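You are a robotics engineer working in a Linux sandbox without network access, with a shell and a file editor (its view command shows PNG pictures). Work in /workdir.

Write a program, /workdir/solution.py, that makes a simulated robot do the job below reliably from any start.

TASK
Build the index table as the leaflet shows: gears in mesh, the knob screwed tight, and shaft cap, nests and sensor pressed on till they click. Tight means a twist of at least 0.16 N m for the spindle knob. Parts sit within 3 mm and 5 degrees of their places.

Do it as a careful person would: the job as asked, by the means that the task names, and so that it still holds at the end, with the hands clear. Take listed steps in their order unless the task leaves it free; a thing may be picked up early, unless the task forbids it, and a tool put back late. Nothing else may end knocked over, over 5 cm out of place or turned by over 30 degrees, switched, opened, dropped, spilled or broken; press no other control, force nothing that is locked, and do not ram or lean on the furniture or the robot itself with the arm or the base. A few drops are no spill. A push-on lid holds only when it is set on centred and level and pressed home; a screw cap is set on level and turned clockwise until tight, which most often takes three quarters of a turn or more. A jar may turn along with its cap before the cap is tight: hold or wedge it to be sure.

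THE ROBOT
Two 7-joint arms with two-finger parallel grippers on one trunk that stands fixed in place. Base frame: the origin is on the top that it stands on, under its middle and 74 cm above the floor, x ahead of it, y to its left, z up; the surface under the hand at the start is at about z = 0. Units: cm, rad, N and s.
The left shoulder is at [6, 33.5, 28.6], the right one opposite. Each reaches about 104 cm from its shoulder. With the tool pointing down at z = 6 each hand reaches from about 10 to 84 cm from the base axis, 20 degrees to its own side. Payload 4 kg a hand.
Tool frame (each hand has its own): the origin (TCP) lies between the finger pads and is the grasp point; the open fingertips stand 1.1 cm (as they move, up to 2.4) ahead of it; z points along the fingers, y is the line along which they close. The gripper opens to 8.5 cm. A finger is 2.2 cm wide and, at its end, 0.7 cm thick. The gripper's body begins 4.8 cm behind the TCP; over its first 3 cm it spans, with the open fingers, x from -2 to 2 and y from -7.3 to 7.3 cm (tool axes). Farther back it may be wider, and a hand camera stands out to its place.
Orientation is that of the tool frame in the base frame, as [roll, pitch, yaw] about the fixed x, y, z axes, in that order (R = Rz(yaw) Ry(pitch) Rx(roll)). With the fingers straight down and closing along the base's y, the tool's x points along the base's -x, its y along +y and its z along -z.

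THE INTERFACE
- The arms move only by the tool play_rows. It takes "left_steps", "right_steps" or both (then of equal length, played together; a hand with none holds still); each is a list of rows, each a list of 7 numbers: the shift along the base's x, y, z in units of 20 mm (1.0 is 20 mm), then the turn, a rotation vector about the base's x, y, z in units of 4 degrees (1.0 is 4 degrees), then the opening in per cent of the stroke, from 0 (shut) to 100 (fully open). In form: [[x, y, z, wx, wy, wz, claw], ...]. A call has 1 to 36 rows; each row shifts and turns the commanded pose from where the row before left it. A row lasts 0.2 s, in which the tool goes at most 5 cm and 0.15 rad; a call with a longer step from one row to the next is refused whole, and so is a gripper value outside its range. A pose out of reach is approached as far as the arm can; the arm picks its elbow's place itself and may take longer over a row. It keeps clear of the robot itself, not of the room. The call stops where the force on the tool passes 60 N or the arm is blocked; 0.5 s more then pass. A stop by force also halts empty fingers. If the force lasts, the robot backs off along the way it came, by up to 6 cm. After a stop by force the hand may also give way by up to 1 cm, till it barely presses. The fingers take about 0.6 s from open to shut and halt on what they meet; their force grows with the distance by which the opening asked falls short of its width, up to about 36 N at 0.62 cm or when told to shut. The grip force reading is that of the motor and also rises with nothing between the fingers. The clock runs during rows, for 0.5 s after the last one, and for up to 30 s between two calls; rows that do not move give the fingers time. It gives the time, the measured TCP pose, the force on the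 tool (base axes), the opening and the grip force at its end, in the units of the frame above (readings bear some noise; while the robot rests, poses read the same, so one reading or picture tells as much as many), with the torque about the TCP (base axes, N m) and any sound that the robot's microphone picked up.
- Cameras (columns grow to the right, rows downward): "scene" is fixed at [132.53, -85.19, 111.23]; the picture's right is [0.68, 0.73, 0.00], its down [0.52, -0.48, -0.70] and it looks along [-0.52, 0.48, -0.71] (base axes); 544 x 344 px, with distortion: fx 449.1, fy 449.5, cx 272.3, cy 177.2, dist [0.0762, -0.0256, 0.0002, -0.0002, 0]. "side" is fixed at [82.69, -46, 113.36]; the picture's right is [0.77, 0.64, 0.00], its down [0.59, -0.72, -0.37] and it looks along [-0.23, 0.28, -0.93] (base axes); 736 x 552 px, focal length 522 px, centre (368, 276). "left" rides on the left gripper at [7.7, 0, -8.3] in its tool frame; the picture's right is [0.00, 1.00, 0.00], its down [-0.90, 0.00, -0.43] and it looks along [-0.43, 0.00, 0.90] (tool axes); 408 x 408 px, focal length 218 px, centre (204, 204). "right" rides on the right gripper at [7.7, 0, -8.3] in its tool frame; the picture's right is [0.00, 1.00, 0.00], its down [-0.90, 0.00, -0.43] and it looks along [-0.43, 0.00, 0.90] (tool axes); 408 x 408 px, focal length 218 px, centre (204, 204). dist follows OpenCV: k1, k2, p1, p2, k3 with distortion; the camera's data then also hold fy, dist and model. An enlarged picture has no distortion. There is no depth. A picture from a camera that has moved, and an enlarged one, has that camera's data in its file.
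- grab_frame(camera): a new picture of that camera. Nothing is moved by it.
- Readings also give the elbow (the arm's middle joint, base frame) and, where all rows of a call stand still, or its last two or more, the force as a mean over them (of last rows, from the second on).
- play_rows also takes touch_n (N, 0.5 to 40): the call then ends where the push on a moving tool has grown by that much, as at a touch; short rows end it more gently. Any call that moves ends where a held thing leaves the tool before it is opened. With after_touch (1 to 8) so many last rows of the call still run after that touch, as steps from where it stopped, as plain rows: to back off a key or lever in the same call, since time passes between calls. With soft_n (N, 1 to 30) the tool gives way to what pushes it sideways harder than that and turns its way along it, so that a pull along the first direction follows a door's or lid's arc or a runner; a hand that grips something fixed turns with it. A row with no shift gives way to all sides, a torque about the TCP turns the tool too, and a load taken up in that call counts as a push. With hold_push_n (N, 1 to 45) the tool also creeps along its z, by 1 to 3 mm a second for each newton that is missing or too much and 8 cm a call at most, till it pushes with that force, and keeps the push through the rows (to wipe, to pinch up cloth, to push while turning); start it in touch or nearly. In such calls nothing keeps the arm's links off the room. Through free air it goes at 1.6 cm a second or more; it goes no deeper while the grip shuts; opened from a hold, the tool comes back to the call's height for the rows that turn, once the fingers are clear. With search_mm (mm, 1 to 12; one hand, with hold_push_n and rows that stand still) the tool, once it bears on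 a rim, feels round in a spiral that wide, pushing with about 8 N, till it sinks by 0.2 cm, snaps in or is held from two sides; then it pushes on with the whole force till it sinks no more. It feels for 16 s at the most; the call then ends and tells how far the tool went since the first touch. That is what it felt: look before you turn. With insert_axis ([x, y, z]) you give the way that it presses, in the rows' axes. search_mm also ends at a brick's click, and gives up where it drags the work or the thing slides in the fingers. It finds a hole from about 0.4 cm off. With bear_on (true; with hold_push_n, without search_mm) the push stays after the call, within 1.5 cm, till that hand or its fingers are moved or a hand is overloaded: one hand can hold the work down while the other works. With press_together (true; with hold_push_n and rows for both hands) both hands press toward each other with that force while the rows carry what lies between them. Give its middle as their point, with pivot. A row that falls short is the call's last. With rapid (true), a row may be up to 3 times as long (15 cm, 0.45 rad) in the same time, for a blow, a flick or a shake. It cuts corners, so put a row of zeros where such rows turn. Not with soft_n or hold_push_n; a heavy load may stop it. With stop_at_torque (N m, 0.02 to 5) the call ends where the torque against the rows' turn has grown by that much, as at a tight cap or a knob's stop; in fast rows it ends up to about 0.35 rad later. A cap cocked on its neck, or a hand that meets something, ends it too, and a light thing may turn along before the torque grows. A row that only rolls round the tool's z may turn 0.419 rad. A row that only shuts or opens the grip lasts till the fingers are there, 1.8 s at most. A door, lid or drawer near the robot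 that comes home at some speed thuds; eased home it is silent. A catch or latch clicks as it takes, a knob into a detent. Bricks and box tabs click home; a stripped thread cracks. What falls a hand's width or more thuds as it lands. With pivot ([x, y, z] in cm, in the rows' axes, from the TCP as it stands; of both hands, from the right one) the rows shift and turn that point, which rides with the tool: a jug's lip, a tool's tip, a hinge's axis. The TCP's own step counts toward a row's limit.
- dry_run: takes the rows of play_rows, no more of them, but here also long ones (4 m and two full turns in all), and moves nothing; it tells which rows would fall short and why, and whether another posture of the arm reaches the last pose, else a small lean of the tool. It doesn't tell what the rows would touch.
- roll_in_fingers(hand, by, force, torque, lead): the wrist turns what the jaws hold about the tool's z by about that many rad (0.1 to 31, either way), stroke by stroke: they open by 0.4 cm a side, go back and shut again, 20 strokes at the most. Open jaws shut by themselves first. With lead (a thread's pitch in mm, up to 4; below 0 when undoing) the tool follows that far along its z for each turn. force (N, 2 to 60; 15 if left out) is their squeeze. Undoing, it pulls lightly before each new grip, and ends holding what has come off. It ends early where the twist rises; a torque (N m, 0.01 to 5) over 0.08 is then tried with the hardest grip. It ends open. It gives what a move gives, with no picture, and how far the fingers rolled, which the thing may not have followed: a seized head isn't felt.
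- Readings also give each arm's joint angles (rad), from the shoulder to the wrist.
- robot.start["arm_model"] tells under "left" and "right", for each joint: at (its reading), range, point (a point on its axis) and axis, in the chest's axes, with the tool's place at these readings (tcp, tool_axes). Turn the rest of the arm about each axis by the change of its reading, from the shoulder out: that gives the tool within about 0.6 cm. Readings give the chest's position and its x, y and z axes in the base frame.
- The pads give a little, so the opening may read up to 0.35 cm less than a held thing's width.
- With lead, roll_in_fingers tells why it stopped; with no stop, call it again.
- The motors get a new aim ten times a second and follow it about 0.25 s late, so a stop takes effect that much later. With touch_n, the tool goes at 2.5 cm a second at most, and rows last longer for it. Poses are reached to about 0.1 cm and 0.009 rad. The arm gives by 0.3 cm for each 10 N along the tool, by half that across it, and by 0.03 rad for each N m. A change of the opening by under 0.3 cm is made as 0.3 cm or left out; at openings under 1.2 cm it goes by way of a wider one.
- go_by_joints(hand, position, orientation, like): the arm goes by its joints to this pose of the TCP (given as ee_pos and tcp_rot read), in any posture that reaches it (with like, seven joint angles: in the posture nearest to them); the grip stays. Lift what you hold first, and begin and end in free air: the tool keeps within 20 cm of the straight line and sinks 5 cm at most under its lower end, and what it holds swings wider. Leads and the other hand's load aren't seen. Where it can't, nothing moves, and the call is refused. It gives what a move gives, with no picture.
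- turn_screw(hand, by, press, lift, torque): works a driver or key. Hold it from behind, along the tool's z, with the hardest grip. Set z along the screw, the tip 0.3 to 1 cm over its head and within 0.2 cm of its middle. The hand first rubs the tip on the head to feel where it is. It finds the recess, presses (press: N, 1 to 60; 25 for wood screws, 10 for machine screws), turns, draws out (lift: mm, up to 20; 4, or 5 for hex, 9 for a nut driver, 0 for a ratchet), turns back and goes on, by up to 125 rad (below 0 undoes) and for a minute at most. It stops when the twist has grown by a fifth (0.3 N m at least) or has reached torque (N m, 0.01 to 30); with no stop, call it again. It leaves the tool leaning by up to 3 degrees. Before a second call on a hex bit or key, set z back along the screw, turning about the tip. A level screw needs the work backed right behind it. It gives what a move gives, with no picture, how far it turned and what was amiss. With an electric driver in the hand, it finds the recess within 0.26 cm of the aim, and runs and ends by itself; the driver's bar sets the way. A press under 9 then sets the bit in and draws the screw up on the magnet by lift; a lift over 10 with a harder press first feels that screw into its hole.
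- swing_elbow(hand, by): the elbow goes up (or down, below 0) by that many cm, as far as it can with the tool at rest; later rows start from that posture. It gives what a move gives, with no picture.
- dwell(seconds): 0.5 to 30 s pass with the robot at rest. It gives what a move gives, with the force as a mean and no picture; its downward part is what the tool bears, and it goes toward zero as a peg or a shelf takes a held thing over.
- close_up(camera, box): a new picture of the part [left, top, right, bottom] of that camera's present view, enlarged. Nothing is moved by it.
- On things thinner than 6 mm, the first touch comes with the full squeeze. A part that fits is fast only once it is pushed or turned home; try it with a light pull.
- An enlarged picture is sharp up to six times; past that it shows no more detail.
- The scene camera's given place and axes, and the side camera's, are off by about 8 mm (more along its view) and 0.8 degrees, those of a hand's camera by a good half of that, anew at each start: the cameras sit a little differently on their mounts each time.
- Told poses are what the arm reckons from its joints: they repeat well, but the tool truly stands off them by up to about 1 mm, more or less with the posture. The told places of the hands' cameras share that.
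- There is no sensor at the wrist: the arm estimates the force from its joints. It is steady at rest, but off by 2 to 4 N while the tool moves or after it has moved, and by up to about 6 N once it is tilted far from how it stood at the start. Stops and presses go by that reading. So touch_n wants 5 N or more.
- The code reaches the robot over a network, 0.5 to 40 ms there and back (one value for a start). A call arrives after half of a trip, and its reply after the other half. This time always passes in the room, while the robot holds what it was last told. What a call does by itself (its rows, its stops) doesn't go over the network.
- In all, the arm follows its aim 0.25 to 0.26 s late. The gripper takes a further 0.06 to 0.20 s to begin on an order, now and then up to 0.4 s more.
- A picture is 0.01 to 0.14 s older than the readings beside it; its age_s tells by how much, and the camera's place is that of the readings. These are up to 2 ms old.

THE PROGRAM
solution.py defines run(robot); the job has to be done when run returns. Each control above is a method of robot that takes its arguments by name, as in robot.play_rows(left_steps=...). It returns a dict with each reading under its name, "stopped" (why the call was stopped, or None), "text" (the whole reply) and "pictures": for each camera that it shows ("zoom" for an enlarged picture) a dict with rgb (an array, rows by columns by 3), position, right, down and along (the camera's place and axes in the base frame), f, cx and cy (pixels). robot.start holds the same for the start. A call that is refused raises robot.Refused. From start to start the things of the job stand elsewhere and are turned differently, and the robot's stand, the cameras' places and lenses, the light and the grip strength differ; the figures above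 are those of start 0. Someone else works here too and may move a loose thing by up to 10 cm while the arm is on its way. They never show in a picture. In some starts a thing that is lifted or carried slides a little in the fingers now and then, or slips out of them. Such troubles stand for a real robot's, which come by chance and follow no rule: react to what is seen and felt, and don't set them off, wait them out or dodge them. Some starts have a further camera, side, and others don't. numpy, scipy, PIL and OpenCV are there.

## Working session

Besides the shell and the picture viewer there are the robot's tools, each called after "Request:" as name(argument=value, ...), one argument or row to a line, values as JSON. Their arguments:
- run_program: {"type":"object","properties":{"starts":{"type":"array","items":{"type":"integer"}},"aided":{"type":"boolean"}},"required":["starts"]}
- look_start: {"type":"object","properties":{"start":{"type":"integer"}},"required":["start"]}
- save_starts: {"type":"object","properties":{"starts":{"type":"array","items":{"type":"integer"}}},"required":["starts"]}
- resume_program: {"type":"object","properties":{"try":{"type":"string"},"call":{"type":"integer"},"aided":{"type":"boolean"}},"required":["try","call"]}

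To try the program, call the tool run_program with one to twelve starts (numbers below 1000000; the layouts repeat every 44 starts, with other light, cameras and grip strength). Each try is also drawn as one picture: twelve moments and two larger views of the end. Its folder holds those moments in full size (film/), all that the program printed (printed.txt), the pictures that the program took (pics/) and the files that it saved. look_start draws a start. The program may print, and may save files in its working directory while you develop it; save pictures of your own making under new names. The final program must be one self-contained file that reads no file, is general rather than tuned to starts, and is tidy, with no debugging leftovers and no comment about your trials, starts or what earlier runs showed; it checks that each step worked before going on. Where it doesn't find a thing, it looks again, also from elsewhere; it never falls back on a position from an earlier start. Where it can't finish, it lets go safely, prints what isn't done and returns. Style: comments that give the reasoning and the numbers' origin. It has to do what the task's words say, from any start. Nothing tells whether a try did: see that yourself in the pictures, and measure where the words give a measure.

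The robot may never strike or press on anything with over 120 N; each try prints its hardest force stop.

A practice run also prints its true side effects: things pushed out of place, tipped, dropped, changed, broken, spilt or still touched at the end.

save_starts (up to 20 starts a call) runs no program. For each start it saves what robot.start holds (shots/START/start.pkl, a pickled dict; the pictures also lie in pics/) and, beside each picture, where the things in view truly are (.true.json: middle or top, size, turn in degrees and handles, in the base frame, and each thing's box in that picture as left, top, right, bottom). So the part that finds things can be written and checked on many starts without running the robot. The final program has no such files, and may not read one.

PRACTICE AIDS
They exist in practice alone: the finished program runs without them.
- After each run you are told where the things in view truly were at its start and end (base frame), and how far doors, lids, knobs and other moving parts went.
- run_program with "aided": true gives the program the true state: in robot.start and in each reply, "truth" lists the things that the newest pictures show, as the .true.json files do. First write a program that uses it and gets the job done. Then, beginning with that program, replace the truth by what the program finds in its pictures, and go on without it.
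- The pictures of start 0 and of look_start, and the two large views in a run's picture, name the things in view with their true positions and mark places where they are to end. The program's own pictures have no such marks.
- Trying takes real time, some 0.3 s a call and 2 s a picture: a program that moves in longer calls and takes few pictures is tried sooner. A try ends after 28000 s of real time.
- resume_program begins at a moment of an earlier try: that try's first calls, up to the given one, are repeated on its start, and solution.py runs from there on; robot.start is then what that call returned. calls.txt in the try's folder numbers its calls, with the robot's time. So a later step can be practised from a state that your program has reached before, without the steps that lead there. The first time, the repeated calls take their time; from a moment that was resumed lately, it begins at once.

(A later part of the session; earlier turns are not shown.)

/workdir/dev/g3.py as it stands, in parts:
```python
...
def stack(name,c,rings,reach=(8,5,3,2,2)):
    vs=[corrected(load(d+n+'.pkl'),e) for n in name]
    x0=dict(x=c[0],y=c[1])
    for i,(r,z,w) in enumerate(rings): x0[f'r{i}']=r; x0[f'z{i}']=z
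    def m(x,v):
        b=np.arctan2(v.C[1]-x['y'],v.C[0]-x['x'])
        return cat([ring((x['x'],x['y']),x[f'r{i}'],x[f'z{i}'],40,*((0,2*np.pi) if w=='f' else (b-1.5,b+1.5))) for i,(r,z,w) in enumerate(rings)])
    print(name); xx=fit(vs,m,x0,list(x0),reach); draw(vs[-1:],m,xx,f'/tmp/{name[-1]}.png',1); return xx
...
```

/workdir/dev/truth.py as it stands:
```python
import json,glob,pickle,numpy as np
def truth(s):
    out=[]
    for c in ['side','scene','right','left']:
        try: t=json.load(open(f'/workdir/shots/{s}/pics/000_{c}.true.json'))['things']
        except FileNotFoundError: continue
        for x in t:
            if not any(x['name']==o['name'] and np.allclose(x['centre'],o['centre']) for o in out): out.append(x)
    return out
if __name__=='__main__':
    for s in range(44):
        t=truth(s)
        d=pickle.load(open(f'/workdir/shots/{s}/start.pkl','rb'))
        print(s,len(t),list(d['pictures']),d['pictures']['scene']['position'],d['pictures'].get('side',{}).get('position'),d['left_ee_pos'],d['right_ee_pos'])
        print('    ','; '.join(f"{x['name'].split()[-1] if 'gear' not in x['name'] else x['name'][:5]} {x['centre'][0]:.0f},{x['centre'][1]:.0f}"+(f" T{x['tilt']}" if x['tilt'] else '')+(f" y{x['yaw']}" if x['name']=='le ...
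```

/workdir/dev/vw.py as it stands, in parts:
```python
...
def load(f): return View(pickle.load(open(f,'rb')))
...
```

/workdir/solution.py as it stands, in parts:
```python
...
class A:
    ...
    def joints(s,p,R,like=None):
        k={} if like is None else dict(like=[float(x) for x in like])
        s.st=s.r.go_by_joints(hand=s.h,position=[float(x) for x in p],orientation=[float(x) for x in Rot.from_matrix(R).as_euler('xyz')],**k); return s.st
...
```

```bash
mkdir -p /workdir/src; cd /workdir/src; cat > 10_head.py <<'E'
"""Builds the index table in the leaflet's order: bearing, large gear, small gear, shaft cap,
index disc, collar, spindle knob, four nests, position sensor.

The bolted base plate and the leaflet are found in the first pictures. Each hand camera is then
calibrated on the plate, because its told place is some 5 mm off and the parts fit with 0.4 mm
of play. Parts are found and measured by fitting their known edges to enlarged pictures. A part
is set on with the fingers straight down; one that no arm can take so is first moved, with the
fingers leaning, to a free spot. Lengths are in cm, angles in rad, forces in N.
"""
import heapq
from dataclasses import dataclass, field

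import cv2
import numpy as np
from scipy.optimize import least_squares
from scipy.spatial.transform import Rotation

UP = np.array([0.0, 0.0, 1.0])


class Trouble(Exception):
    """A step did not work out."""


# ---------------------------------------------------------------- geometry

def spin(axis, angle):
    """Rotation matrices about a unit axis, for one angle or an array of them."""
    x, y, z = axis
    cross = np.array([[0.0, -z, y], [z, 0.0, -x], [-y, x, 0.0]])
    angle = np.asarray(angle, float)[..., None, None]
    return np.eye(3) + np.sin(angle) * cross + (1 - np.cos(angle)) * (cross @ cross)


def wrap(angle, period=2 * np.pi):
    return (angle + period / 2) % period - period / 2


def norm(vectors):
    return np.linalg.norm(vectors, axis=-1)


def grid(*axes):
    return np.stack(np.meshgrid(*axes, indexing="ij"), -1).reshape(-1, len(axes))


def span(half, step):
    return np.arange(-round(half / step), round(half / step) + 1) * step


@dataclass
class Pose:
    at: np.ndarray
    axes: np.ndarray = field(default_factory=lambda: np.eye(3))

    @staticmethod
    def flat(x, y, z=0.0, yaw=0.0):
        return Pose(np.array([x, y, z], float), spin(UP, yaw))

    def __call__(self, points):
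        return np.asarray(points, float) @ self.axes.T + self.at

    def __mul__(self, other):
        return Pose(self(other.at), self.axes @ other.axes)

    def inverse(self):
        return Pose(-self.at @ self.axes, self.axes.T)

    def moved(self, shift, turn=(0, 0, 0)):
        """Shifted, and turned about its own origin, both in the outer frame's axes."""
        return Pose(self.at + shift, Rotation.from_rotvec(turn).as_matrix() @ self.axes)

    @property
    def yaw(self):
        return np.arctan2(self.axes[1, 0], self.axes[0, 0])

    @property
    def tilt(self):
        return np.arccos(np.clip(self.axes[2, 2], -1, 1))


def fingers_down(heading, lean=0.0):
    """Tool axes with the hand camera looking toward the heading. A lean above 0 swings the
    fingertips that way and the camera down; the fingers always close along a level line."""
    return spin(UP, heading) @ spin((0, 1, 0), -np.asarray(lean)) @ np.diag([-1.0, 1.0, -1.0])


def box(low, high):
    """A convex solid as rows of (outward normal, offset)."""
    return np.c_[np.vstack([np.eye(3), -np.eye(3)]), np.r_[high, -np.array(low, float)]]


def placed_solid(solid, pose):
    normals = solid[:, :3] @ pose.axes.T
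    return np.c_[normals, solid[:, 3] + normals @ pose.at]


# ---------------------------------------------------------------- what the things look like
# A wire is a set of samples on a thing's sharp edges: for each its point, its tangent and the
# direction from which it can be seen. All sizes were measured in calibrated close-ups.

def ring(radius, z, centre=(0, 0), outward=0.0, upward=1.0):
    angle = np.linspace(0, 2 * np.pi, int(np.clip(24 * radius, 16, 72)), endpoint=False)
    out = np.c_[np.cos(angle), np.sin(angle), 0 * angle]
    return np.stack([radius * out + [*centre, z], np.cross(UP, out), outward * out + upward * UP], 1)


def line(start, end, count, facing=UP):
    start, along = np.array(start, float), np.subtract(end, start)
    points = start + along * ((np.arange(count) + 1) / (count + 1))[:, None]
    return np.stack(np.broadcast_arrays(points, along / norm(along), np.array(facing, float)), 1)


def outline(corners, z, count):
    return np.vstack([line((*a, z), (*b, z), count) for a, b in zip(corners, np.roll(corners, -1, 0))])


def square(half, z):
    return outline(half * np.array([(1, 1), (-1, 1), (-1, -1), (1, -1)]), z, 8)


def placed_wire(wire, pose):
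    moved = wire @ pose.axes.T
    moved[:, 0] += pose.at
    return moved


def teeth(count, flank, z, first, samples):
    """Both flanks of each tooth; flank lists (radius, half width) from the root to the tip."""
    tooth = np.vstack([line((r0, side * w0, z), (r1, side * w1, z), samples)
                       for side in (1, -1) for (r0, w0), (r1, w1) in zip(flank, flank[1:])])
    return np.vstack([tooth @ spin(UP, first + 2 * np.pi * k / count).T for k in range(count)])


LARGE_TEETH, SMALL_TEETH = 44, 14
PEGS = np.array([(5.3, 0.0), (0.0, 5.3), (-5.3, 0.0), (0.0, -5.3)])
SHAFT = (7.3, 0.0)      # in the plate's frame: origin under the spindle, x toward the short shaft
STUD = (-7.5, -6.0)
PLATE_TOP, SPINDLE_TOP, SHAFT_TOP, STUD_TOP = 3.0, 11.6, 6.05, 4.52
PLATE_CORNERS = np.array([(-9.25, -7.73), (12.23, -7.73), (12.23, 7.73), (-9.25, 7.73)])
BENCH_LOW, BENCH_HIGH = np.array([-61.5, -33.5]), np.array([68.5, 46.5])
PLATE_MARKS = np.vstack([
    *(ring(0.34, 3.04, screw) for screw in [(-8.3, 6.8), (11.3, 6.8), (11.3, -6.8)]),
    ring(1.18, 3.76, SHAFT, -1, 0), ring(1.18, PLATE_TOP, SHAFT, 1, 0),
    ring(0.3, SHAFT_TOP, SHAFT), ring(0.5, STUD_TOP, STUD), ring(0.3, SPINDLE_TOP)])
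PLATE_WIRE = np.vstack([outline(PLATE_CORNERS, PLATE_TOP, 20), PLATE_MARKS])
PLATE_SOLIDS = [box((-9.5, -8, -1), (12.5, 8, PLATE_TOP)), box((-11.7, -3.3, -1), (14.7, 3.3, 0.6)),
                box((5.4, 7, -1), (9.2, 14, 3.6))]      # body, feet, motor

# The leaflet is a board 42 wide that leans back by 19.3 over a height of 26.5.
LEAFLET_CORNERS = np.array([(-21, -9.65, 0), (21, -9.65, 0), (21, 9.0, 26.5), (-21, 9.0, 26.5)])
LEAFLET_FRONT = np.array([0, -26.5, 18.65]) / np.hypot(26.5, 18.65)
LEAFLET_SOLID = np.vstack([box((-21, -9.65, -1), (21, 9.65, 26.5)),
                           [*LEAFLET_FRONT, LEAFLET_FRONT @ LEAFLET_CORNERS[0]]])
LEAFLET_WIRE = np.vstack([line(a, b, 30, LEAFLET_FRONT)
                          for a, b in zip(LEAFLET_CORNERS, np.roll(LEAFLET_CORNERS, -1, 0))])

# Colours as the (lowest, highest) log ratios red : green and blue : green, counted from the
# bench top's own; that takes out each camera's brightness and colour cast.
COLOURS = {"grey": ((0.14, -0.06), (0.40, 0.32)), "yellow": ((0.15, -2.5), (0.65, -0.13)),
           "red": ((0.55, -0.6), (3.0, 0.4)), "blue": ((-2.5, 0.36), (0.08, 1.3)),
           "teal": ((-2.5, 0.03), (-0.08, 0.30)), "bench": ((-0.1, -0.1), (0.1, 0.08)),
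           "room": ((-0.9, -2.5), (0.12, -0.25))}


@dataclass(frozen=True, eq=False)
class Kind:
    name: str
    colour: str
    wire: np.ndarray
    body: tuple             # stacked cylinders as (radius, top), from the foot up
    width: float            # where the fingers take it
    floor: float            # the fingertips stay above this height
    period: float = 0.0     # turn after which it looks the same; 0 for a round part
    count: int = 1

    @property
    def radius(self):
        return self.body[0][0]

    @property
    def height(self):
        return self.body[-1][1]


BEARING = Kind("bearing", "grey", np.vstack([ring(r, 1.0) for r in (1.8, 1.44, 0.945, 0.72)]),
               ((1.8, 1.0),), 3.6, 0.0)
LARGE_GEAR = Kind("large gear", "grey", np.vstack([
    teeth(LARGE_TEETH, [(5.2, 0.25), (5.5, 0.17), (5.75, 0.08)], 0.9, np.pi / LARGE_TEETH, 1),
    ring(1.7, 3.1, outward=0.6), square(1.0, 5.1), ring(0.65, 5.1)]),
    ((5.75, 0.9), (1.7, 3.1), (1.42, 5.1)), 3.4, 1.1, np.pi / 2)
SMALL_GEAR = Kind("small gear", "yellow", np.vstack([
    teeth(SMALL_TEETH, [(1.45, 0.176), (1.75, 0.17), (2.01, 0.065)], 1.4, 0.0, 2), ring(0.44, 1.4)]),
    ((2.0, 1.4),), 4.0, 0.0, 2 * np.pi / SMALL_TEETH)
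CAP = Kind("shaft cap", "blue", np.vstack([
    ring(0.75, 1.4), ring(0.9, 1.25, outward=1), ring(0.9, 0.0, outward=1, upward=-0.1)]),
    ((0.9, 1.4),), 1.8, 0.0)
DISC = Kind("index disc", "red", np.vstack([
    ring(7.5, 0.78), ring(2.06, 2.3), square(1.046, 2.3), *(ring(0.3, 1.53, peg) for peg in PEGS)]),
    ((7.5, 0.8), (2.06, 2.3)), 4.1, 0.8, np.pi / 2)
COLLAR = Kind("collar", "yellow", np.vstack([ring(1.6, 1.05), ring(0.72, 1.05), ring(0.64, 0.97, outward=-1)]),
              ((1.6, 1.05),), 3.2, 0.0)
KNOB = Kind("spindle knob", "grey", np.vstack([ring(1.4, 1.9), ring(1.59, 1.7, outward=1)]),
            ((1.6, 1.9),), 3.2, 0.0)
NEST = Kind("nest", "grey", np.vstack([ring(2.0, 1.8), ring(1.68, 1.8), ring(0.43, 0.72, outward=-1)]),
            ((2.0, 1.8),), 4.0, 0.0, count=4)
SENSOR = Kind("position sensor", "teal", np.vstack([
    ring(0.75, 4.6), ring(0.9, 4.45, outward=1), ring(0.9, 3.35, outward=1, upward=-0.1),
    ring(1.0, 1.0, outward=1, upward=0)]), ((1.0, 4.6),), 1.8, 2.0)
KINDS = [BEARING, LARGE_GEAR, SMALL_GEAR, CAP, DISC, COLLAR, KNOB, NEST, SENSOR]


@dataclass(eq=False)
class Part:
    kind: Kind
    pose: Pose


E
cat > 20_vision.py <<'E'
# ---------------------------------------------------------------- pictures

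class View:
    """A picture with its camera. mount corrects the camera's told place: a shift and a rotation
    vector in the camera's own axes. balls and solids are what may stand in the line of sight."""

    def __init__(self, picture, mount=np.zeros(6), balls=np.zeros((0, 4)), solids=(), bench_tint=None):
        self.rgb, self.balls, self.solids = np.asarray(picture["rgb"]), balls, list(solids)
        u, _, vt = np.linalg.svd(np.array([picture["right"], picture["down"], picture["along"]]).T)
        self.told = Pose(np.array(picture["position"], float), u @ vt)
        self.focal = np.array([picture["f"], picture.get("fy", picture["f"])])
        self.centre = np.array([picture["cx"], picture["cy"]]) - 0.5     # pixel centres are whole numbers
        self.radial = picture.get("dist", (0.0, 0.0))[:2]
        self.size = np.array(self.rgb.shape[1::-1])
        self.smooth = cv2.GaussianBlur(self.rgb.astype(np.float32), (0, 0), 0.9)
        self.mount(mount)
        # The offset of 6 grey levels keeps the grain of dark pixels from passing for colour.
        logs = np.log(cv2.GaussianBlur(self.smooth, (0, 0), 0.6) + 6)
        tint = logs[..., ::2] - logs[..., 1:2]
        if bench_tint is None:
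            # The bench top is the picture's main pale green, near (-0.25, -0.16) in any light.
            bench_tint = np.array([-0.25, -0.16])
            for reach in (0.17, 0.1, 0.06):
                near = (norm(tint - bench_tint) < reach) & (logs[..., 1] > np.log(45))
                if near.mean() > 0.02:
                    bench_tint = np.median(tint[near], 0)
        self.bench_tint, self.tint = bench_tint, tint - bench_tint

    def mount(self, mount):
        self.pose = self.told * Pose(mount[:3], Rotation.from_rotvec(mount[3:]).as_matrix())

    def _bulge(self, plane):
        r2 = np.minimum((plane ** 2).sum(-1, keepdims=True), 1.5)
        return 1 + self.radial[0] * r2 + self.radial[1] * r2 ** 2

    def pixel(self, points):
        local = (points - self.pose.at) @ self.pose.axes
        plane = local[..., :2] / np.maximum(local[..., 2:], 1e-3)
        return (plane * self._bulge(plane) if any(self.radial) else plane) * self.focal + self.centre

    def ray(self, pixels):
        plane = bent = (pixels - self.centre) / self.focal
        for _ in range(4 * any(self.radial)):
            plane = bent / self._bulge(plane)
        rays = np.concatenate([plane, np.ones_like(plane[..., :1])], -1) @ self.pose.axes.T
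        return rays / norm(rays)[..., None]

    def ground(self, pixels, z):
        rays = self.ray(pixels)
        return self.pose.at + rays * (z - self.pose.at[2]) / np.minimum(rays[..., 2:], -1e-3)

    def scale(self, point):
        """Pixels to the cm at a point."""
        return self.focal[0] / max((point - self.pose.at) @ self.pose.axes[:, 2], 1.0)

    def inside(self, pixels, border=0):
        return ((pixels >= border) & (pixels <= self.size - 1 - border)).all(-1)

    def sees(self, points):
        return self.inside(self.pixel(points), 3) & in_sight(self.pose.at, points, self.balls, self.solids)

    def coloured(self, colour):
        low, high = COLOURS[colour]
        return ((self.tint > low) & (self.tint < high)).all(-1)

    def sample(self, image, points):
        """The image's values at the points' pixels, 0 outside the picture."""
        pixels = np.clip(self.pixel(points), -1, self.size).round().astype(int) + 1
        return np.pad(image, 1)[pixels[..., 1], pixels[..., 0]]

    def open_pixels(self, z):
        """The pixels whose sight reaches down to the height z; worked out on a coarser raster."""
        columns, rows = (np.linspace(1, n - 2, n // 3) for n in self.size)
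        points = self.ground(grid(rows, columns)[:, ::-1], z)
        free = in_sight(self.pose.at, points, self.balls, self.solids).reshape(len(rows), -1)
        return cv2.resize(free.astype(np.uint8), tuple(map(int, self.size))) > 0

    def shown(self, wire):
        """Which samples of a placed wire face this camera, unhidden."""
        return ((wire[:, 2] * (self.pose.at - wire[:, 0])).sum(1) > 0) & self.sees(wire[:, 0])

    def across(self, wire):
        """The samples' pixels, and the picture's unit vectors along and across their edges."""
        pixels = self.pixel(wire[:, 0])
        along = self.pixel(wire[:, 0] + 0.01 * wire[:, 1]) - pixels
        along /= norm(along)[:, None] + 1e-9
        return pixels, along, along[:, ::-1] * (1, -1)

    def edges(self, wire, reach):
        """For each sample the nearby edge across it, within reach pixels: its pixel, its normal
        and whether there is one. Colour edges count as much as those of brightness."""
        pixels, along, normal = self.across(wire)
        steps = span(reach + 1, 0.5)
        profile = 0
        for side in (-1.5, 0, 1.5):
            spots = (pixels + side * along)[:, None] + steps[:, None] * normal[:, None]
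            spots = np.clip(spots, -9, 9999).astype(np.float32)
            profile = profile + cv2.remap(self.smooth, spots[..., 0], spots[..., 1], cv2.INTER_CUBIC) / 3
        slope = norm(profile[:, 2:] - profile[:, :-2])
        middle, steps = slope[:, 1:-1], steps[2:-2]
        peaks = (middle >= slope[:, 2:]) & (middle > slope[:, :-2]) & (middle > 2.5)    # above the grain
        worth = peaks * np.sqrt(middle) * np.exp(-0.7 * (steps / reach) ** 2)
        best, each = worth.argmax(1), np.arange(len(wire))
        before, peak, after = (slope[each, best + k] for k in range(3))
        offset = steps[best] + 0.25 * (before - after) / np.minimum(before - 2 * peak + after, -1e-6)
        found = (worth.max(1) > 0) & self.inside(pixels, reach + 2)
        return pixels + np.where(found, offset, 0)[:, None] * normal, normal, found

    def support(self, wire):
        """The share of a placed wire's visible samples that lie on an edge, and their number.
        Grain alone gives about 0.2, a true fit over 0.7."""
        wire = wire[self.shown(wire)]
        if len(wire) < 8:
            return 0.0, 0
        pixels, _, found = self.edges(wire, 4)
        return float(np.mean(found & (norm(pixels - self.pixel(wire[:, 0])) < 1.0))), len(wire)

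    def search(self, wire, pose, half, step, turns=(0.0,), axes=np.eye(3)[:2]):
        """The best pose on a raster round a guess, shifted along two axes and turned about its
        own z: the one whose samples meet the most contrast across their edges and not along them."""
        sigma = max(0.6 * step * self.scale(pose.at), 0.6)
        blurred = cv2.GaussianBlur(self.smooth, (0, 0), sigma)
        gx, gy = (cv2.Sobel(blurred, -1, *order) * np.hypot(sigma, 1) / 8 for order in ((1, 0), (0, 1)))
        # Doubled angles make an edge's two polarities alike; 3 grey levels is a faint edge.
        power = (gx ** 2 + gy ** 2).sum(-1)
        weight = 1 / (power + 3 * np.sqrt(power) + 1)
        cos2, sin2 = (gx ** 2 - gy ** 2).sum(-1) * weight, (2 * gx * gy).sum(-1) * weight
        field_ = np.pad(cos2 + 1j * sin2, 1)
        shifts = grid(span(half, step), span(half, step)) @ axes
        best = (-np.inf, pose)
        for turn in turns:
            turned = pose * Pose.flat(0, 0, 0, turn)
            placed = placed_wire(wire, turned)
            placed = placed[self.shown(placed)]
            if len(placed) < 8:
                continue
            normal = self.across(placed)[2] @ (1, -1j)
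            pixels = np.clip(self.pixel(placed[:, 0] + shifts[:, None]), -1, self.size).round().astype(int) + 1
            score = (field_[pixels[..., 1], pixels[..., 0]] * normal ** 2).real.mean(1)
            if score.max() > best[0]:
                best = (score.max(), turned.moved(shifts[score.argmax()]))
        return best[1]


def in_sight(eye, points, balls, solids):
    """Whether the lines from the eye to the points miss all balls (x, y, z, radius) and solids."""
    rays = points - eye
    length = norm(rays)
    rays = (rays / length[:, None]).astype(np.float32)
    centres = (balls[:, :3] - eye).astype(np.float32)
    outside = (centres ** 2).sum(1) - balls[:, 3] ** 2
    ahead = rays @ centres[outside > 0].T
    free = ~((ahead > np.sqrt(outside[outside > 0])) & (ahead < length[:, None] + balls[outside > 0, 3])).any(1)
    for solid in solids:
        rate = rays @ solid[:, :3].T
        meets = (solid[:, 3] - solid[:, :3] @ eye) / np.where(np.abs(rate) < 1e-9, 1e-9, rate)
        enters, leaves = np.where(rate < 0, meets, 0).max(1), np.where(rate >= 0, meets, np.inf).min(1)
        free &= ~((enters < leaves) & (enters < length - 0.3))
    return free


def fit_edges(views, wire_of, spread, reaches=(5, 3, 2)):
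    """The parameters that lay wire_of(parameters, view) on the views' edges. They start at 0 and
    are expected within spread; a robust loss drops samples that caught a shadow or a glint."""
    spread = np.array(spread, float)
    values = np.zeros(len(spread))
    for reach in reaches:
        matches = []
        for view in views:
            wire = wire_of(values, view)
            pixels, normal, found = view.edges(wire, reach)
            use = found & view.shown(wire)
            matches.append((view, use, pixels[use], normal[use]))

        def misfit(trial):
            errors = []
            for view, use, pixels, normal in matches:
                points = wire_of(trial, view)[use, 0]
                errors.append(((view.pixel(points) - pixels) * normal).sum(1) * 4 / reach)
            errors = np.concatenate(errors)
            return np.r_[np.sign(errors) * np.sqrt(np.log1p(errors ** 2)), trial / spread]

        values = least_squares(misfit, values, x_scale=spread, max_nfev=12).x
    return values


def refine(views, wire, pose, spread, reaches=(5, 3, 2)):
    """A pose fitted to the edges; spread is how far it may be off: a shift, then a turn."""
    values = fit_edges(views, lambda v, _: placed_wire(wire, pose.moved(v[:3], v[3:])), spread, reaches)
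    return pose.moved(values[:3], values[3:])


FIXED = 1e-4      # the spread of a parameter that is known


def match_part(view, kind, guess, half):
    """A part's pose on the level of the guess and within half of it, and how well it fits."""
    pose, turns = guess, (0.0,)
    if kind is SMALL_GEAR:
        turns = np.arange(6) * kind.period / 6
    if kind is LARGE_GEAR:      # its teeth first, then the tooth that the square points at
        pitch = 2 * np.pi / LARGE_TEETH
        pose = view.search(np.vstack([ring(5.4, 0.9), kind.wire[-56:]]), pose, half, 0.25)
        pose = view.search(kind.wire, pose, min(half, 0.7), 0.1, np.arange(6) * pitch / 6)
        pose = view.search(square(1.0, 5.1), pose, 0.2, 0.1, np.arange(LARGE_TEETH // 4) * pitch)
        half, turns = 0.2, span(pitch / 6, pitch / 6)
    if kind is DISC:            # its rim first, then the turn of the pegs and the square
        pose = view.search(ring(7.5, 0.78), pose, half, 0.2)
        half, turns = 0.3, np.arange(60) * kind.period / 60
    pose = view.search(kind.wire, pose, half, 0.1, turns)
    pose = refine([view], kind.wire, pose, (0.3, 0.3, FIXED, FIXED, FIXED, 0.1 if kind.period else FIXED))
    return pose, view.support(placed_wire(kind.wire, pose))[0]


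def shows_colour(view, kind, pose):
    """Whether the part's upper face, just inside its wire, has the colour of its kind."""
    radius, top = kind.body[0]
    return view.sample(view.coloured(kind.colour), pose(ring(0.65 * radius, top)[:, 0])).mean() > 0.4


def find_plate(views):
    """The plate's pose, to about 2 cm, from wide pictures: a grey rectangle with bench top round
    it, bolted at a known place on a bench of known outline, which also tells front from back."""
    cells = span(160, 1.0)
    bench_evidence = plate_evidence = 0
    for view in views:
        floor = np.c_[grid(cells, cells), np.zeros(len(cells) ** 2)]
        bench, clear = view.coloured("bench").astype(np.float32), view.open_pixels(0)
        bench_evidence = bench_evidence + view.sample(clear * (bench - view.coloured("room")), floor)
        plate_evidence = plate_evidence + view.sample(clear * (view.coloured("grey") - bench), floor + PLATE_TOP * UP)
    maps = [np.clip(e, -1.5, 1.5).reshape(len(cells), -1).astype(np.float32)
            for e in (bench_evidence, plate_evidence)]
    offsets = grid(span(90, 1.0), span(90, 1.0))
    best = (-np.inf, None)
    for yaw in np.radians(np.arange(0, 360, 2.0)):
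        local, score = offsets @ spin(UP, yaw)[:2, :2], 0
        for evidence, low, high, band in ((maps[0], BENCH_LOW, BENCH_HIGH, 6), (maps[1], *PLATE_CORNERS[::2], 4)):
            depth = np.minimum(local - low, high - local).min(1)
            pattern = (np.sign(depth) * (np.abs(depth) < band)).reshape(181, 181).astype(np.float32)
            score = score + cv2.matchTemplate(evidence, pattern / np.abs(pattern).sum(), cv2.TM_CCORR)
        if score.max() > best[0]:
            x, y = np.unravel_index(score.argmax(), score.shape)
            best = (score.max(), Pose.flat(cells[x + 90], cells[y + 90], 0, yaw))
    return best[1], best[0]


def find_leaflet(views, plate):
    """The leaflet's pose, on the half of the bench behind the plate: a board without any green,
    with the green of the bench or the wall all round its edge."""
    centre = LEAFLET_CORNERS.mean(0)
    edge = LEAFLET_WIRE[::3, 0]
    outward = np.cross(LEAFLET_WIRE[::3, 1], LEAFLET_FRONT)
    points = np.vstack([edge - 1.2 * outward, (edge + centre) / 2, edge + 1.2 * outward])
    signs = np.repeat([1, 0.5, -1], len(edge))
    paper = [view.open_pixels(0) * np.where(view.coloured("bench") | view.coloured("room"), -1, 1) for view in views]
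    shifts = np.c_[grid(span(45, 1.0), np.arange(15, 42, 1.0)), np.zeros(91 * 27)]
    best = (-np.inf, None)
    for yaw in span(0.6, 0.04):
        spots = plate(points @ spin(UP, yaw).T + shifts[:, None])
        score = sum(view.sample(image, spots) @ signs for view, image in zip(views, paper)) / np.abs(signs).sum()
        if score.max() > best[0]:
            best = (score.max(), plate * Pose.flat(*shifts[score.argmax()], yaw))
    return best[1], best[0]


E
cat > 30_body.py <<'E'
# ---------------------------------------------------------------- the robot's shape and reach

CAMERA = Pose(np.array([7.7, 0.0, -8.3]), np.array([[0, 1, 0], [-0.9026, 0, -0.4304], [-0.4304, 0, 0.9026]]).T)
FULL_GAP = 8.5

# The trunk as balls (x, y, z, radius): its foot, the clamp on it and the pole that leans back.
TRUNK = np.array([(0, 0, 2, 5.6), (0, 0, 7, 5.2), *((x, 0, 11, 3.8) for x in (4, 0, -4, -8)),
                  *((-0.29 * (z - 12), 0, z, 3.2) for z in range(14, 90, 4))], float)

# The arm as (link, height with the arm stretched upright, radius); the joints' housings are the thick spots.
ARM_BALLS = np.array([(0, 3, 5.2), (0, 8, 5.2), (0, 13, 5.0), (0, 18, 5.2), (0, 23, 6.2), (0, 28.6, 7.4),
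                      (1, 35, 6.8), (1, 42, 5.8), (2, 49.6, 5.2), (2, 57, 5.8), (2, 64, 6.8), (2, 70.7, 7.6),
                      (3, 77, 6.6), (3, 84, 5.2), (4, 91.5, 4.6), (4, 97, 5.4), (4, 102.1, 6.4),
                      (5, 107, 5.4), (5, 112, 4.2), (6, 116.5, 4.2), (6, 121, 4.2), (6, 124.5, 3.9)])
COLUMN = 6      # so many of them stand still however the arm moves


def tip_ahead(gap):
    """How far the fingertips stand ahead of the TCP: they swing on links 5.7 long, from 1.1 ahead
    when open to 2.4 when shut."""
    return 1.1 + 0.93 * (np.sqrt(5.7 ** 2 - (gap / 2 - 0.5) ** 2) - 4.3)


def hand_balls(gap):
    """The hand in the tool's frame: first the wrist's module and the camera, then the fingers
    from their links down to the pads."""
    tip, half = tip_ahead(gap), gap / 2
    balls = [(5.6, y, -15.3, 2.3) for y in (-3, 0, 3)] + [(8.6, 0, -9.8, 2.4)]
    for side in (1, -1):
        balls += [(0, side * 3.6, -7.5, 2.5), (0, side * (3.2 + 0.5 * half), tip - 7.4, 2.1),
                  (0, side * (2.0 + 0.8 * half), tip - 5.4, 2.0), (0, side * (half + 1.3), tip - 3.6, 1.6)]
        for x in (-0.7, 0, 0.7):
            balls += [(x, side * (half + 0.9), tip - back, 0.8) for back in (2.4, 1.5)]
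            balls += [(x, side * (half + 0.4), tip - 0.45, 0.45)]
    return np.array(balls)


class Chain:
    """An arm's kinematics, from the told model turned back to all joints at 0."""

    def __init__(self, start, side):
        model = start["arm_model"][side]
        chest = Pose(np.array(start["chest position"], float), np.array(start["chest axes"], float).T)
        self.axis = np.array(model["axis"]) @ chest.axes.T
        self.axis /= norm(self.axis)[:, None]
        self.point, self.limits = chest(model["point"]), np.array(model["range"])
        turns, shifts = (part[0] for part in self.links(-np.array([model["at"]])))
        self.axis = np.einsum("kij,kj->ki", turns, self.axis)
        self.point = np.einsum("kij,kj->ki", turns, self.point) + shifts
        self.tool = Pose(shifts[6], turns[6]) * chest * Pose(np.array(model["tcp"]), np.array(model["tool_axes"]).T)
        self.shoulder = np.r_[self.point[0, :2], self.point[1, 2]]

    def links(self, joints):
        turn, shift, turns, shifts = np.eye(3)[None], np.zeros((1, 3)), [], []
        for axis, point, angle in zip(self.axis, self.point, joints.T):
            own = spin(axis, angle)
            shift = shift + np.einsum("nij,nj->ni", turn, point - own @ point)
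            turn = turn @ own
            turns.append(turn)
            shifts.append(shift)
        return np.stack(turns, 1), np.stack(shifts, 1)

    def forward(self, joints):
        turns, shifts = self.links(np.atleast_2d(joints))
        return turns[:, 6] @ self.tool.at + shifts[:, 6], turns[:, 6] @ self.tool.axes

    def inverse(self, places, axes):
        """Joints for tool poses, and which poses are in reach. The third joint is kept at 0, so
        the elbow stands straight above the line from shoulder to wrist: clear of things on the
        bench and of the walls. A closed form, then Newton steps for the links' small offsets."""
        places, axes = np.broadcast_arrays(np.reshape(places, (-1, 3, 1)), np.reshape(axes, (-1, 3, 3)))
        places = places[..., 0]
        upper, fore = np.diff(self.point[[1, 3, 5], 2])
        wrist = places - (self.tool.at[2] - self.point[5, 2]) * axes[:, :, 2] - self.shoulder
        q = np.zeros((len(wrist), 7))
        bend = ((wrist ** 2).sum(1) - upper ** 2 - fore ** 2) / (2 * upper * fore)
        q[:, 0] = np.arctan2(wrist[:, 1], wrist[:, 0])
        q[:, 3] = np.arccos(np.clip(bend, -1, 0.99))
        q[:, 1] = (np.arctan2(norm(wrist[:, :2]), wrist[:, 2])
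                   - np.arctan2(fore * np.sin(q[:, 3]), upper + fore * np.cos(q[:, 3])))
        rest = (spin(UP, q[:, 0]) @ spin((0, 1, 0), q[:, 1] + q[:, 3])).transpose(0, 2, 1) @ axes @ self.tool.axes.T
        way = np.where(rest[:, 0, 2] >= 0, 1, -1)
        q[:, 4] = np.arctan2(way * rest[:, 1, 2], way * rest[:, 0, 2])
        q[:, 5] = way * np.arccos(np.clip(rest[:, 2, 2], -1, 1))
        q[:, 6] = np.arctan2(way * rest[:, 2, 1], -way * rest[:, 2, 0])
        q *= np.sign(self.axis[:, 1] + self.axis[:, 2])
        for _ in range(4):
            turns, shifts = self.links(q)
            tip = turns[:, 6] @ self.tool.at + shifts[:, 6]
            left = axes @ (turns[:, 6] @ self.tool.axes).transpose(0, 2, 1)
            error = np.c_[places - tip, 15 * (left - left.transpose(0, 2, 1))[:, (2, 0, 1), (1, 2, 0)]]
            about = np.einsum("nkij,kj->nki", turns, self.axis)
            through = np.einsum("nkij,kj->nki", turns, self.point) + shifts
            effect = np.concatenate([np.cross(about, tip[:, None] - through), 30 * about], 2)
            effect[:, 2] = 0
            step = effect @ np.linalg.solve(effect.transpose(0, 2, 1) @ effect + 0.5 * np.eye(6), error[..., None])
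            q += np.clip(step[..., 0], -0.3, 0.3)
        # A nearly straight elbow or wrist makes small tool moves into large joint moves.
        usable = (self.slack(q) > 0.08) & (q[:, 3] > 0.3) & ((np.abs(q[:, 5]) > 0.2) | (np.abs(q[:, 4]) < 0.5))
        return q, (norm(error) < 0.1) & usable

    def slack(self, joints):
        return np.minimum(joints - self.limits[:, 0], self.limits[:, 1] - joints).min(-1)

    def balls(self, joints, in_tool):
        """Balls round the arm, and those given in the tool's frame, for each set of joints."""
        turns, shifts = self.links(np.atleast_2d(joints))
        link = np.r_[ARM_BALLS[:, 0].astype(int), np.full(len(in_tool), 6)]
        upright = np.vstack([self.point[0] * (1, 1, 0) + ARM_BALLS[:, 1:2] * UP, self.tool(in_tool[:, :3])])
        centres = np.einsum("nkij,kj->nki", turns[:, link], upright) + shifts[:, link]
        radii = np.broadcast_to(np.r_[ARM_BALLS[:, 2], in_tool[:, 3]], centres.shape[:2])
        return np.dstack([centres, radii])


E
cat > ../dev/build.sh <<'E'
#!/bin/bash
# usage: build.sh [extra files appended]
cd /workdir; cat src/[0-9]*.py "$@" > solution.py; cat src/[0-9]*.py > dev/core.py
E
chmod +x ../dev/build.sh; cd ../dev; cat ../src/[0-9]*.py > core.py; cat > t1.py <<'E'
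from core import *
import pickle,time,sys
from truth import truth
np.set_printoptions(precision=1,suppress=True)
out={}
for s in range(44):
    d=pickle.load(open(f'/workdir/shots/{s}/start.pkl','rb'))
    B=np.vstack([TRUNK]+[Chain(d,h).balls(np.array(d[h+'_joint angles']),hand_balls(8.5))[0] for h in ('left','right')])
    L=[x for x in truth(s) if x['name']=='leaflet'][0]; line_=f'{s:2d}'
    for cams in (['scene','side','left','right'],['scene','left','right']):
        t=time.time()
        V=[View(d['pictures'][c],balls=B+[0,0,0,1.0 if c in('scene','side') else .4]) for c in cams]
        P,sc=find_plate(V); t1=time.time(); Lf,sl=find_leaflet(V,P)
        line_+=f' | {P.at[:2]} {np.degrees(P.yaw):.0f} {sc:.2f} leaf err {(Lf.at-L["centre"])[:2]} {np.degrees(wrap(Lf.yaw-np.radians(L["yaw"]))):.0f} {sl:.2f}'
        if len(cams)==4: out[s]=(P.at,P.yaw); rel=P.inverse()(L['centre'])[:2]
    print(line_,rel,f'{t1-t:.1f} {time.time()-t1:.1f}')
pickle.dump(out,open('plates.pkl','wb'))
E
python3 t1.py
```

```text
 0 | [53. -7.] 0 1.99 leaf err [ 0.3 -1.4] -2 1.95 | [52. -7.] 2 1.75 leaf err [-0.8 -0.5] 2 1.58 [-2.3 31.4] 2.4 2.5
 1 | [28. 22.] -90 1.73 leaf err [ 0.4 -0.1] 0 1.38 | [29. 22.] -90 1.48 leaf err [-1.6 -0.1] -7 1.00 [ 0.9 33.6] 2.7 2.5
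 2 | [37. 24.] -134 1.61 leaf err [2.6 1.8] 0 1.31 | [36. 24.] -134 1.40 leaf err [-1.1 -1.1] 0 0.99 [ 7.1 31.3] 2.2 2.5
 3 | [29. 21.] -88 1.67 leaf err [ 0.4 -0.2] 3 1.06 | [29. 22.] -88 1.41 leaf err [0.4 0.8] 3 0.81 [ 9.7 32.6] 2.2 2.2
 4 | [53. -6.] 0 1.83 leaf err [ 0.1 -0.5] -1 1.87 | [53. -6.] 0 1.57 leaf err [ 0.1 -0.5] -1 1.27 [13.9 27.5] 2.4 2.6
 5 | [25. 17.] -90 1.78 leaf err [0.5 0.6] 2 1.39 | [25. 16.] -90 1.36 leaf err [0.5 0.6] 2 0.97 [ 4.6 30.5] 2.2 2.5
 6 | [53. -7.] 0 1.57 leaf err [ 0.2 -0.5] -0 1.72 | [53. -7.] 0 1.38 leaf err [ 1.2 -0.5] -0 1.26 [-6.2 31.5] 2.8 2.7
 7 | [36. 24.] -136 1.74 leaf err [-0.5 -0.3] 0 1.92 | [36. 23.] -136 1.49 leaf err [-1.2 -0.6] 0 1.51 [ 2.4 29.1] 2.4 2.8
 8 | [29. 22.] -90 1.89 leaf err [0.2 0.2] 0 1.83 | [29. 22.] -90 1.58 leaf err [0.2 0.2] 0 1.33 [ 2.2 30.8] 2.3 2.7
 9 | [29. 17.] -90 1.91 leaf err [-1.1  0.4] 1 1.44 | [30. 17.] -90 1.61 leaf err [-1.1  0.4] 1 1.07 [ 1.4 31.1] 2.5 2.5
10 | [53. -7.] 0 1.70 leaf err [ 0.2 -0.8] 0 1.67 | [53. -6.] 2 1.48 leaf err [-2.9 -0.7] 5 1.09 [ 4.8 32.8] 2.3 2.3
11 | [43. -7.] 0 1.86 leaf err [0.3 0. ] -1 1.55 | [43. -6.] 0 1.68 leaf err [0.3 0. ] -1 1.15 [ 1.7 32. ] 2.7 2.5
12 | [28. 27.] -90 1.84 leaf err [-1.4  0.7] -5 1.37 | [28. 28.] -90 1.50 leaf err [-1.4 -0.3] -2 1.00 [ 1.7 32.4] 2.6 2.5
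13 | [24. 22.] -88 1.72 leaf err [ 0.3 -0.6] -0 1.27 | [24. 22.] -88 1.51 leaf err [0.2 0.4] -0 1.02 [10.4 30.8] 2.1 2.3
14 | [29. 22.] -88 1.87 leaf err [-0.1  0.7] -2 1.56 | [30. 22.] -88 1.67 leaf err [ 0.9 -0.3] 1 1.07 [ 5.7 30.1] 2.4 2.8
15 | [53. -7.] 0 1.80 leaf err [-0.3 -0.6] -0 1.96 | [53. -6.] 2 1.67 leaf err [-0.3 -0.5] -3 1.36 [ 3.3 31.6] 2.1 2.3
16 | [35. 24.] -134 1.77 leaf err [-0.1  0.3] -3 1.29 | [35. 24.] -134 1.37 leaf err [-0.1  0.3] -1 0.63 [ 7.1 32.3] 2.1 2.4
17 | [29. 16.] -134 1.44 leaf err [-0.3  0.2] 6 1.24 | [29. 16.] -132 1.18 leaf err [-0.8  0.8] 3 1.00 [ 7.9 32.4] 2.7 2.7
18 | [ 34. -20.] -46 1.65 leaf err [0.1 0.8] 0 1.49 | [ 34. -20.] -46 1.28 leaf err [0.1 0.8] 0 1.11 [ 7.5 28.3] 2.4 2.6
19 | [ 34. -21.] -46 1.65 leaf err [-0.3 -0.4] -1 1.14 | [ 34. -21.] -46 1.48 leaf err [ 0.4 -1.1] -1 0.83 [ 5.9 28.5] 2.6 2.7
20 | [36. 24.] -134 1.75 leaf err [0.1 1.3] 3 1.40 | [36. 24.] -132 1.62 leaf err [-0.5  0.4] 1 0.96 [ 5.  29.8] 2.6 2.6
21 | [35. 24.] -134 1.61 leaf err [-1.7  0.6] 0 1.61 | [35. 24.] -134 1.60 leaf err [-1.7  0.6] 0 1.19 [-0.8 31.6] 2.5 2.6
22 | [ 33. -20.] -46 1.75 leaf err [-1.  -0.7] -4 1.42 | [ 33. -21.] -46 1.64 leaf err [-0.3 -1. ] 1 1.14 [-0.8 31.2] 2.2 2.1
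23 | [29. 22.] -90 1.55 leaf err [-0.2  0.5] -0 1.82 | [29. 21.] -90 1.34 leaf err [-0.2 -0.5] 2 1.35 [-3.5 27.2] 2.3 2.3
24 | [53. -7.] 0 1.68 leaf err [ 1.  -0.6] -2 1.72 | [53. -7.] 2 1.58 leaf err [-0.2 -0.4] -2 1.31 [ 4.  33.6] 2.1 2.6
25 | [18. 12.] -90 1.75 leaf err [-0.4  0.4] -2 1.69 | [19. 12.] -92 1.15 leaf err [-0.6  0.3] -1 1.12 [ 6.4 33.4] 2.1 2.4
26 | [29. 22.] -88 1.57 leaf err [-0.2  1.3] 0 1.62 | [29. 22.] -90 1.28 leaf err [-0.4  0.2] 1 1.28 [ 8.3 31.1] 2.1 2.3
27 | [53. -7.] 0 1.66 leaf err [-0.2 -1.8] 5 1.42 | [53. -7.] 0 1.42 leaf err [-0.2 -2.8] 0 1.10 [-1.8 33.8] 2.5 2.4
28 | [ 33. -21.] -46 1.78 leaf err [-0.8  0.3] 0 1.99 | [ 33. -21.] -46 1.54 leaf err [-1.5 -1.8] 0 1.36 [ 0.8 31.3] 2.3 2.8
29 | [37. 24.] -134 1.71 leaf err [-0.8  0.6] -1 1.44 | [37. 24.] -134 1.60 leaf err [-0.8  0.6] -1 1.28 [ 7.9 32. ] 2.6 2.2
30 | [ 33. -21.] -44 1.48 leaf err [ 0.8 -0.9] -0 1.83 | [ 33. -21.] -46 1.36 leaf err [-0.  -0.3] -2 1.41 [ 4.9 31.1] 2.4 2.8
31 | [30. 22.] -88 1.63 leaf err [-0.2 -0.3] 1 1.48 | [30. 22.] -88 1.31 leaf err [-0.2 -0.3] 1 1.05 [-2.2 30.2] 2.0 2.6
32 | [29. 22.] -90 1.71 leaf err [-0.3  0.1] 0 1.64 | [29. 22.] -88 1.50 leaf err [0.1 0. ] -0 1.25 [10.1 27.3] 2.4 2.6
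33 | [ 25. -23.] -90 1.57 leaf err [ 0. -0.] -0 1.77 | [ 25. -23.] -90 1.16 leaf err [ 0. -0.] -0 1.50 [ 2. 25.] 2.5 2.3
34 | [24. 18.] -90 1.49 leaf err [-0.8  0.8] 6 1.69 | [24. 17.] -88 1.26 leaf err [ 0.1 -1.1] -1 1.06 [-2.2 30.8] 2.6 2.8
35 | [29. 22.] -88 1.80 leaf err [-0.5 -0.3] -1 1.68 | [29. 22.] -88 1.50 leaf err [-0.5 -0.3] -1 1.34 [-8.3 29.5] 2.5 2.5
36 | [ 34. -22.] -46 1.54 leaf err [ 0.9 -0.9] -1 1.18 | [ 35. -23.] -46 1.51 leaf err [ 0.5 -0.5] -1 1.08 [ 0.7 32. ] 2.4 2.5
37 | [37. 25.] -134 1.66 leaf err [0.5 0.5] -1 1.31 | [37. 25.] -136 1.54 leaf err [0.4 0.5] -3 1.07 [ 4.7 30. ] 2.5 2.4
38 | [ 23. -22.] -90 1.60 leaf err [-0.8 -0. ] 1 2.00 | [ 24. -23.] -88 1.17 leaf err [-0.6  0.1] 1 1.50 [ 6.  33.8] 2.4 2.7
39 | [19. 17.] -88 1.58 leaf err [-0.4  0.2] 0 1.80 | [20. 17.] -88 1.09 leaf err [-0.4 -0.8] 3 1.21 [ 3.3 30.4] 2.6 2.9
40 | [ 24. -23.] -88 1.46 leaf err [-1.6 -0.3] -2 1.65 | [ 24. -23.] -88 1.13 leaf err [-0.6 -0.2] -4 1.34 [ 6.8 30.6] 2.2 2.9
41 | [ 33. -21.] -46 1.67 leaf err [ 0.2 -1. ] 2 0.98 | [ 33. -21.] -46 1.30 leaf err [-0.5 -0.3] -0 0.72 [-2.9 32.6] 2.1 2.5
42 | [36. 24.] -134 1.56 leaf err [-0.9  1. ] -4 1.58 | [35. 24.] -134 1.47 leaf err [-1.2  0.3] 1 1.46 [ 9.1 31.3] 2.8 2.8
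43 | [36. 23.] -134 1.76 leaf err [-0.3  0.6] 2 1.50 | [36. 23.] -134 1.55 leaf err [1.1 0.6] 2 0.97 [-0.8 30.6] 2.8 2.8
```

```bash
cd /workdir; ls; ls dev src runs; cat dev/build.sh; wc -l src/*
```

```text
dev
pics
runs
shots
solution.py
src
start0
dev:
a.png
b.png
build.sh
c1.py
c2.py
core.py
e.py
g1.py
g2.py
g3.py
g4.py
geo.py
kin0.py
lib0.py
plates.pkl
sheet.png
sheet.py
t1.py
tile.py
truth.py
vw.py
x005.pkl
x006.pkl

runs:
004_start0
005_start0
006_start4

src:
10_head.py
20_vision.py
30_body.py
#!/bin/bash
# usage: build.sh [extra files appended]
cd /workdir; cat src/[0-9]*.py "$@" > solution.py; cat src/[0-9]*.py > dev/core.py
  218 src/10_head.py
  265 src/20_vision.py
  114 src/30_body.py
  597 total
```

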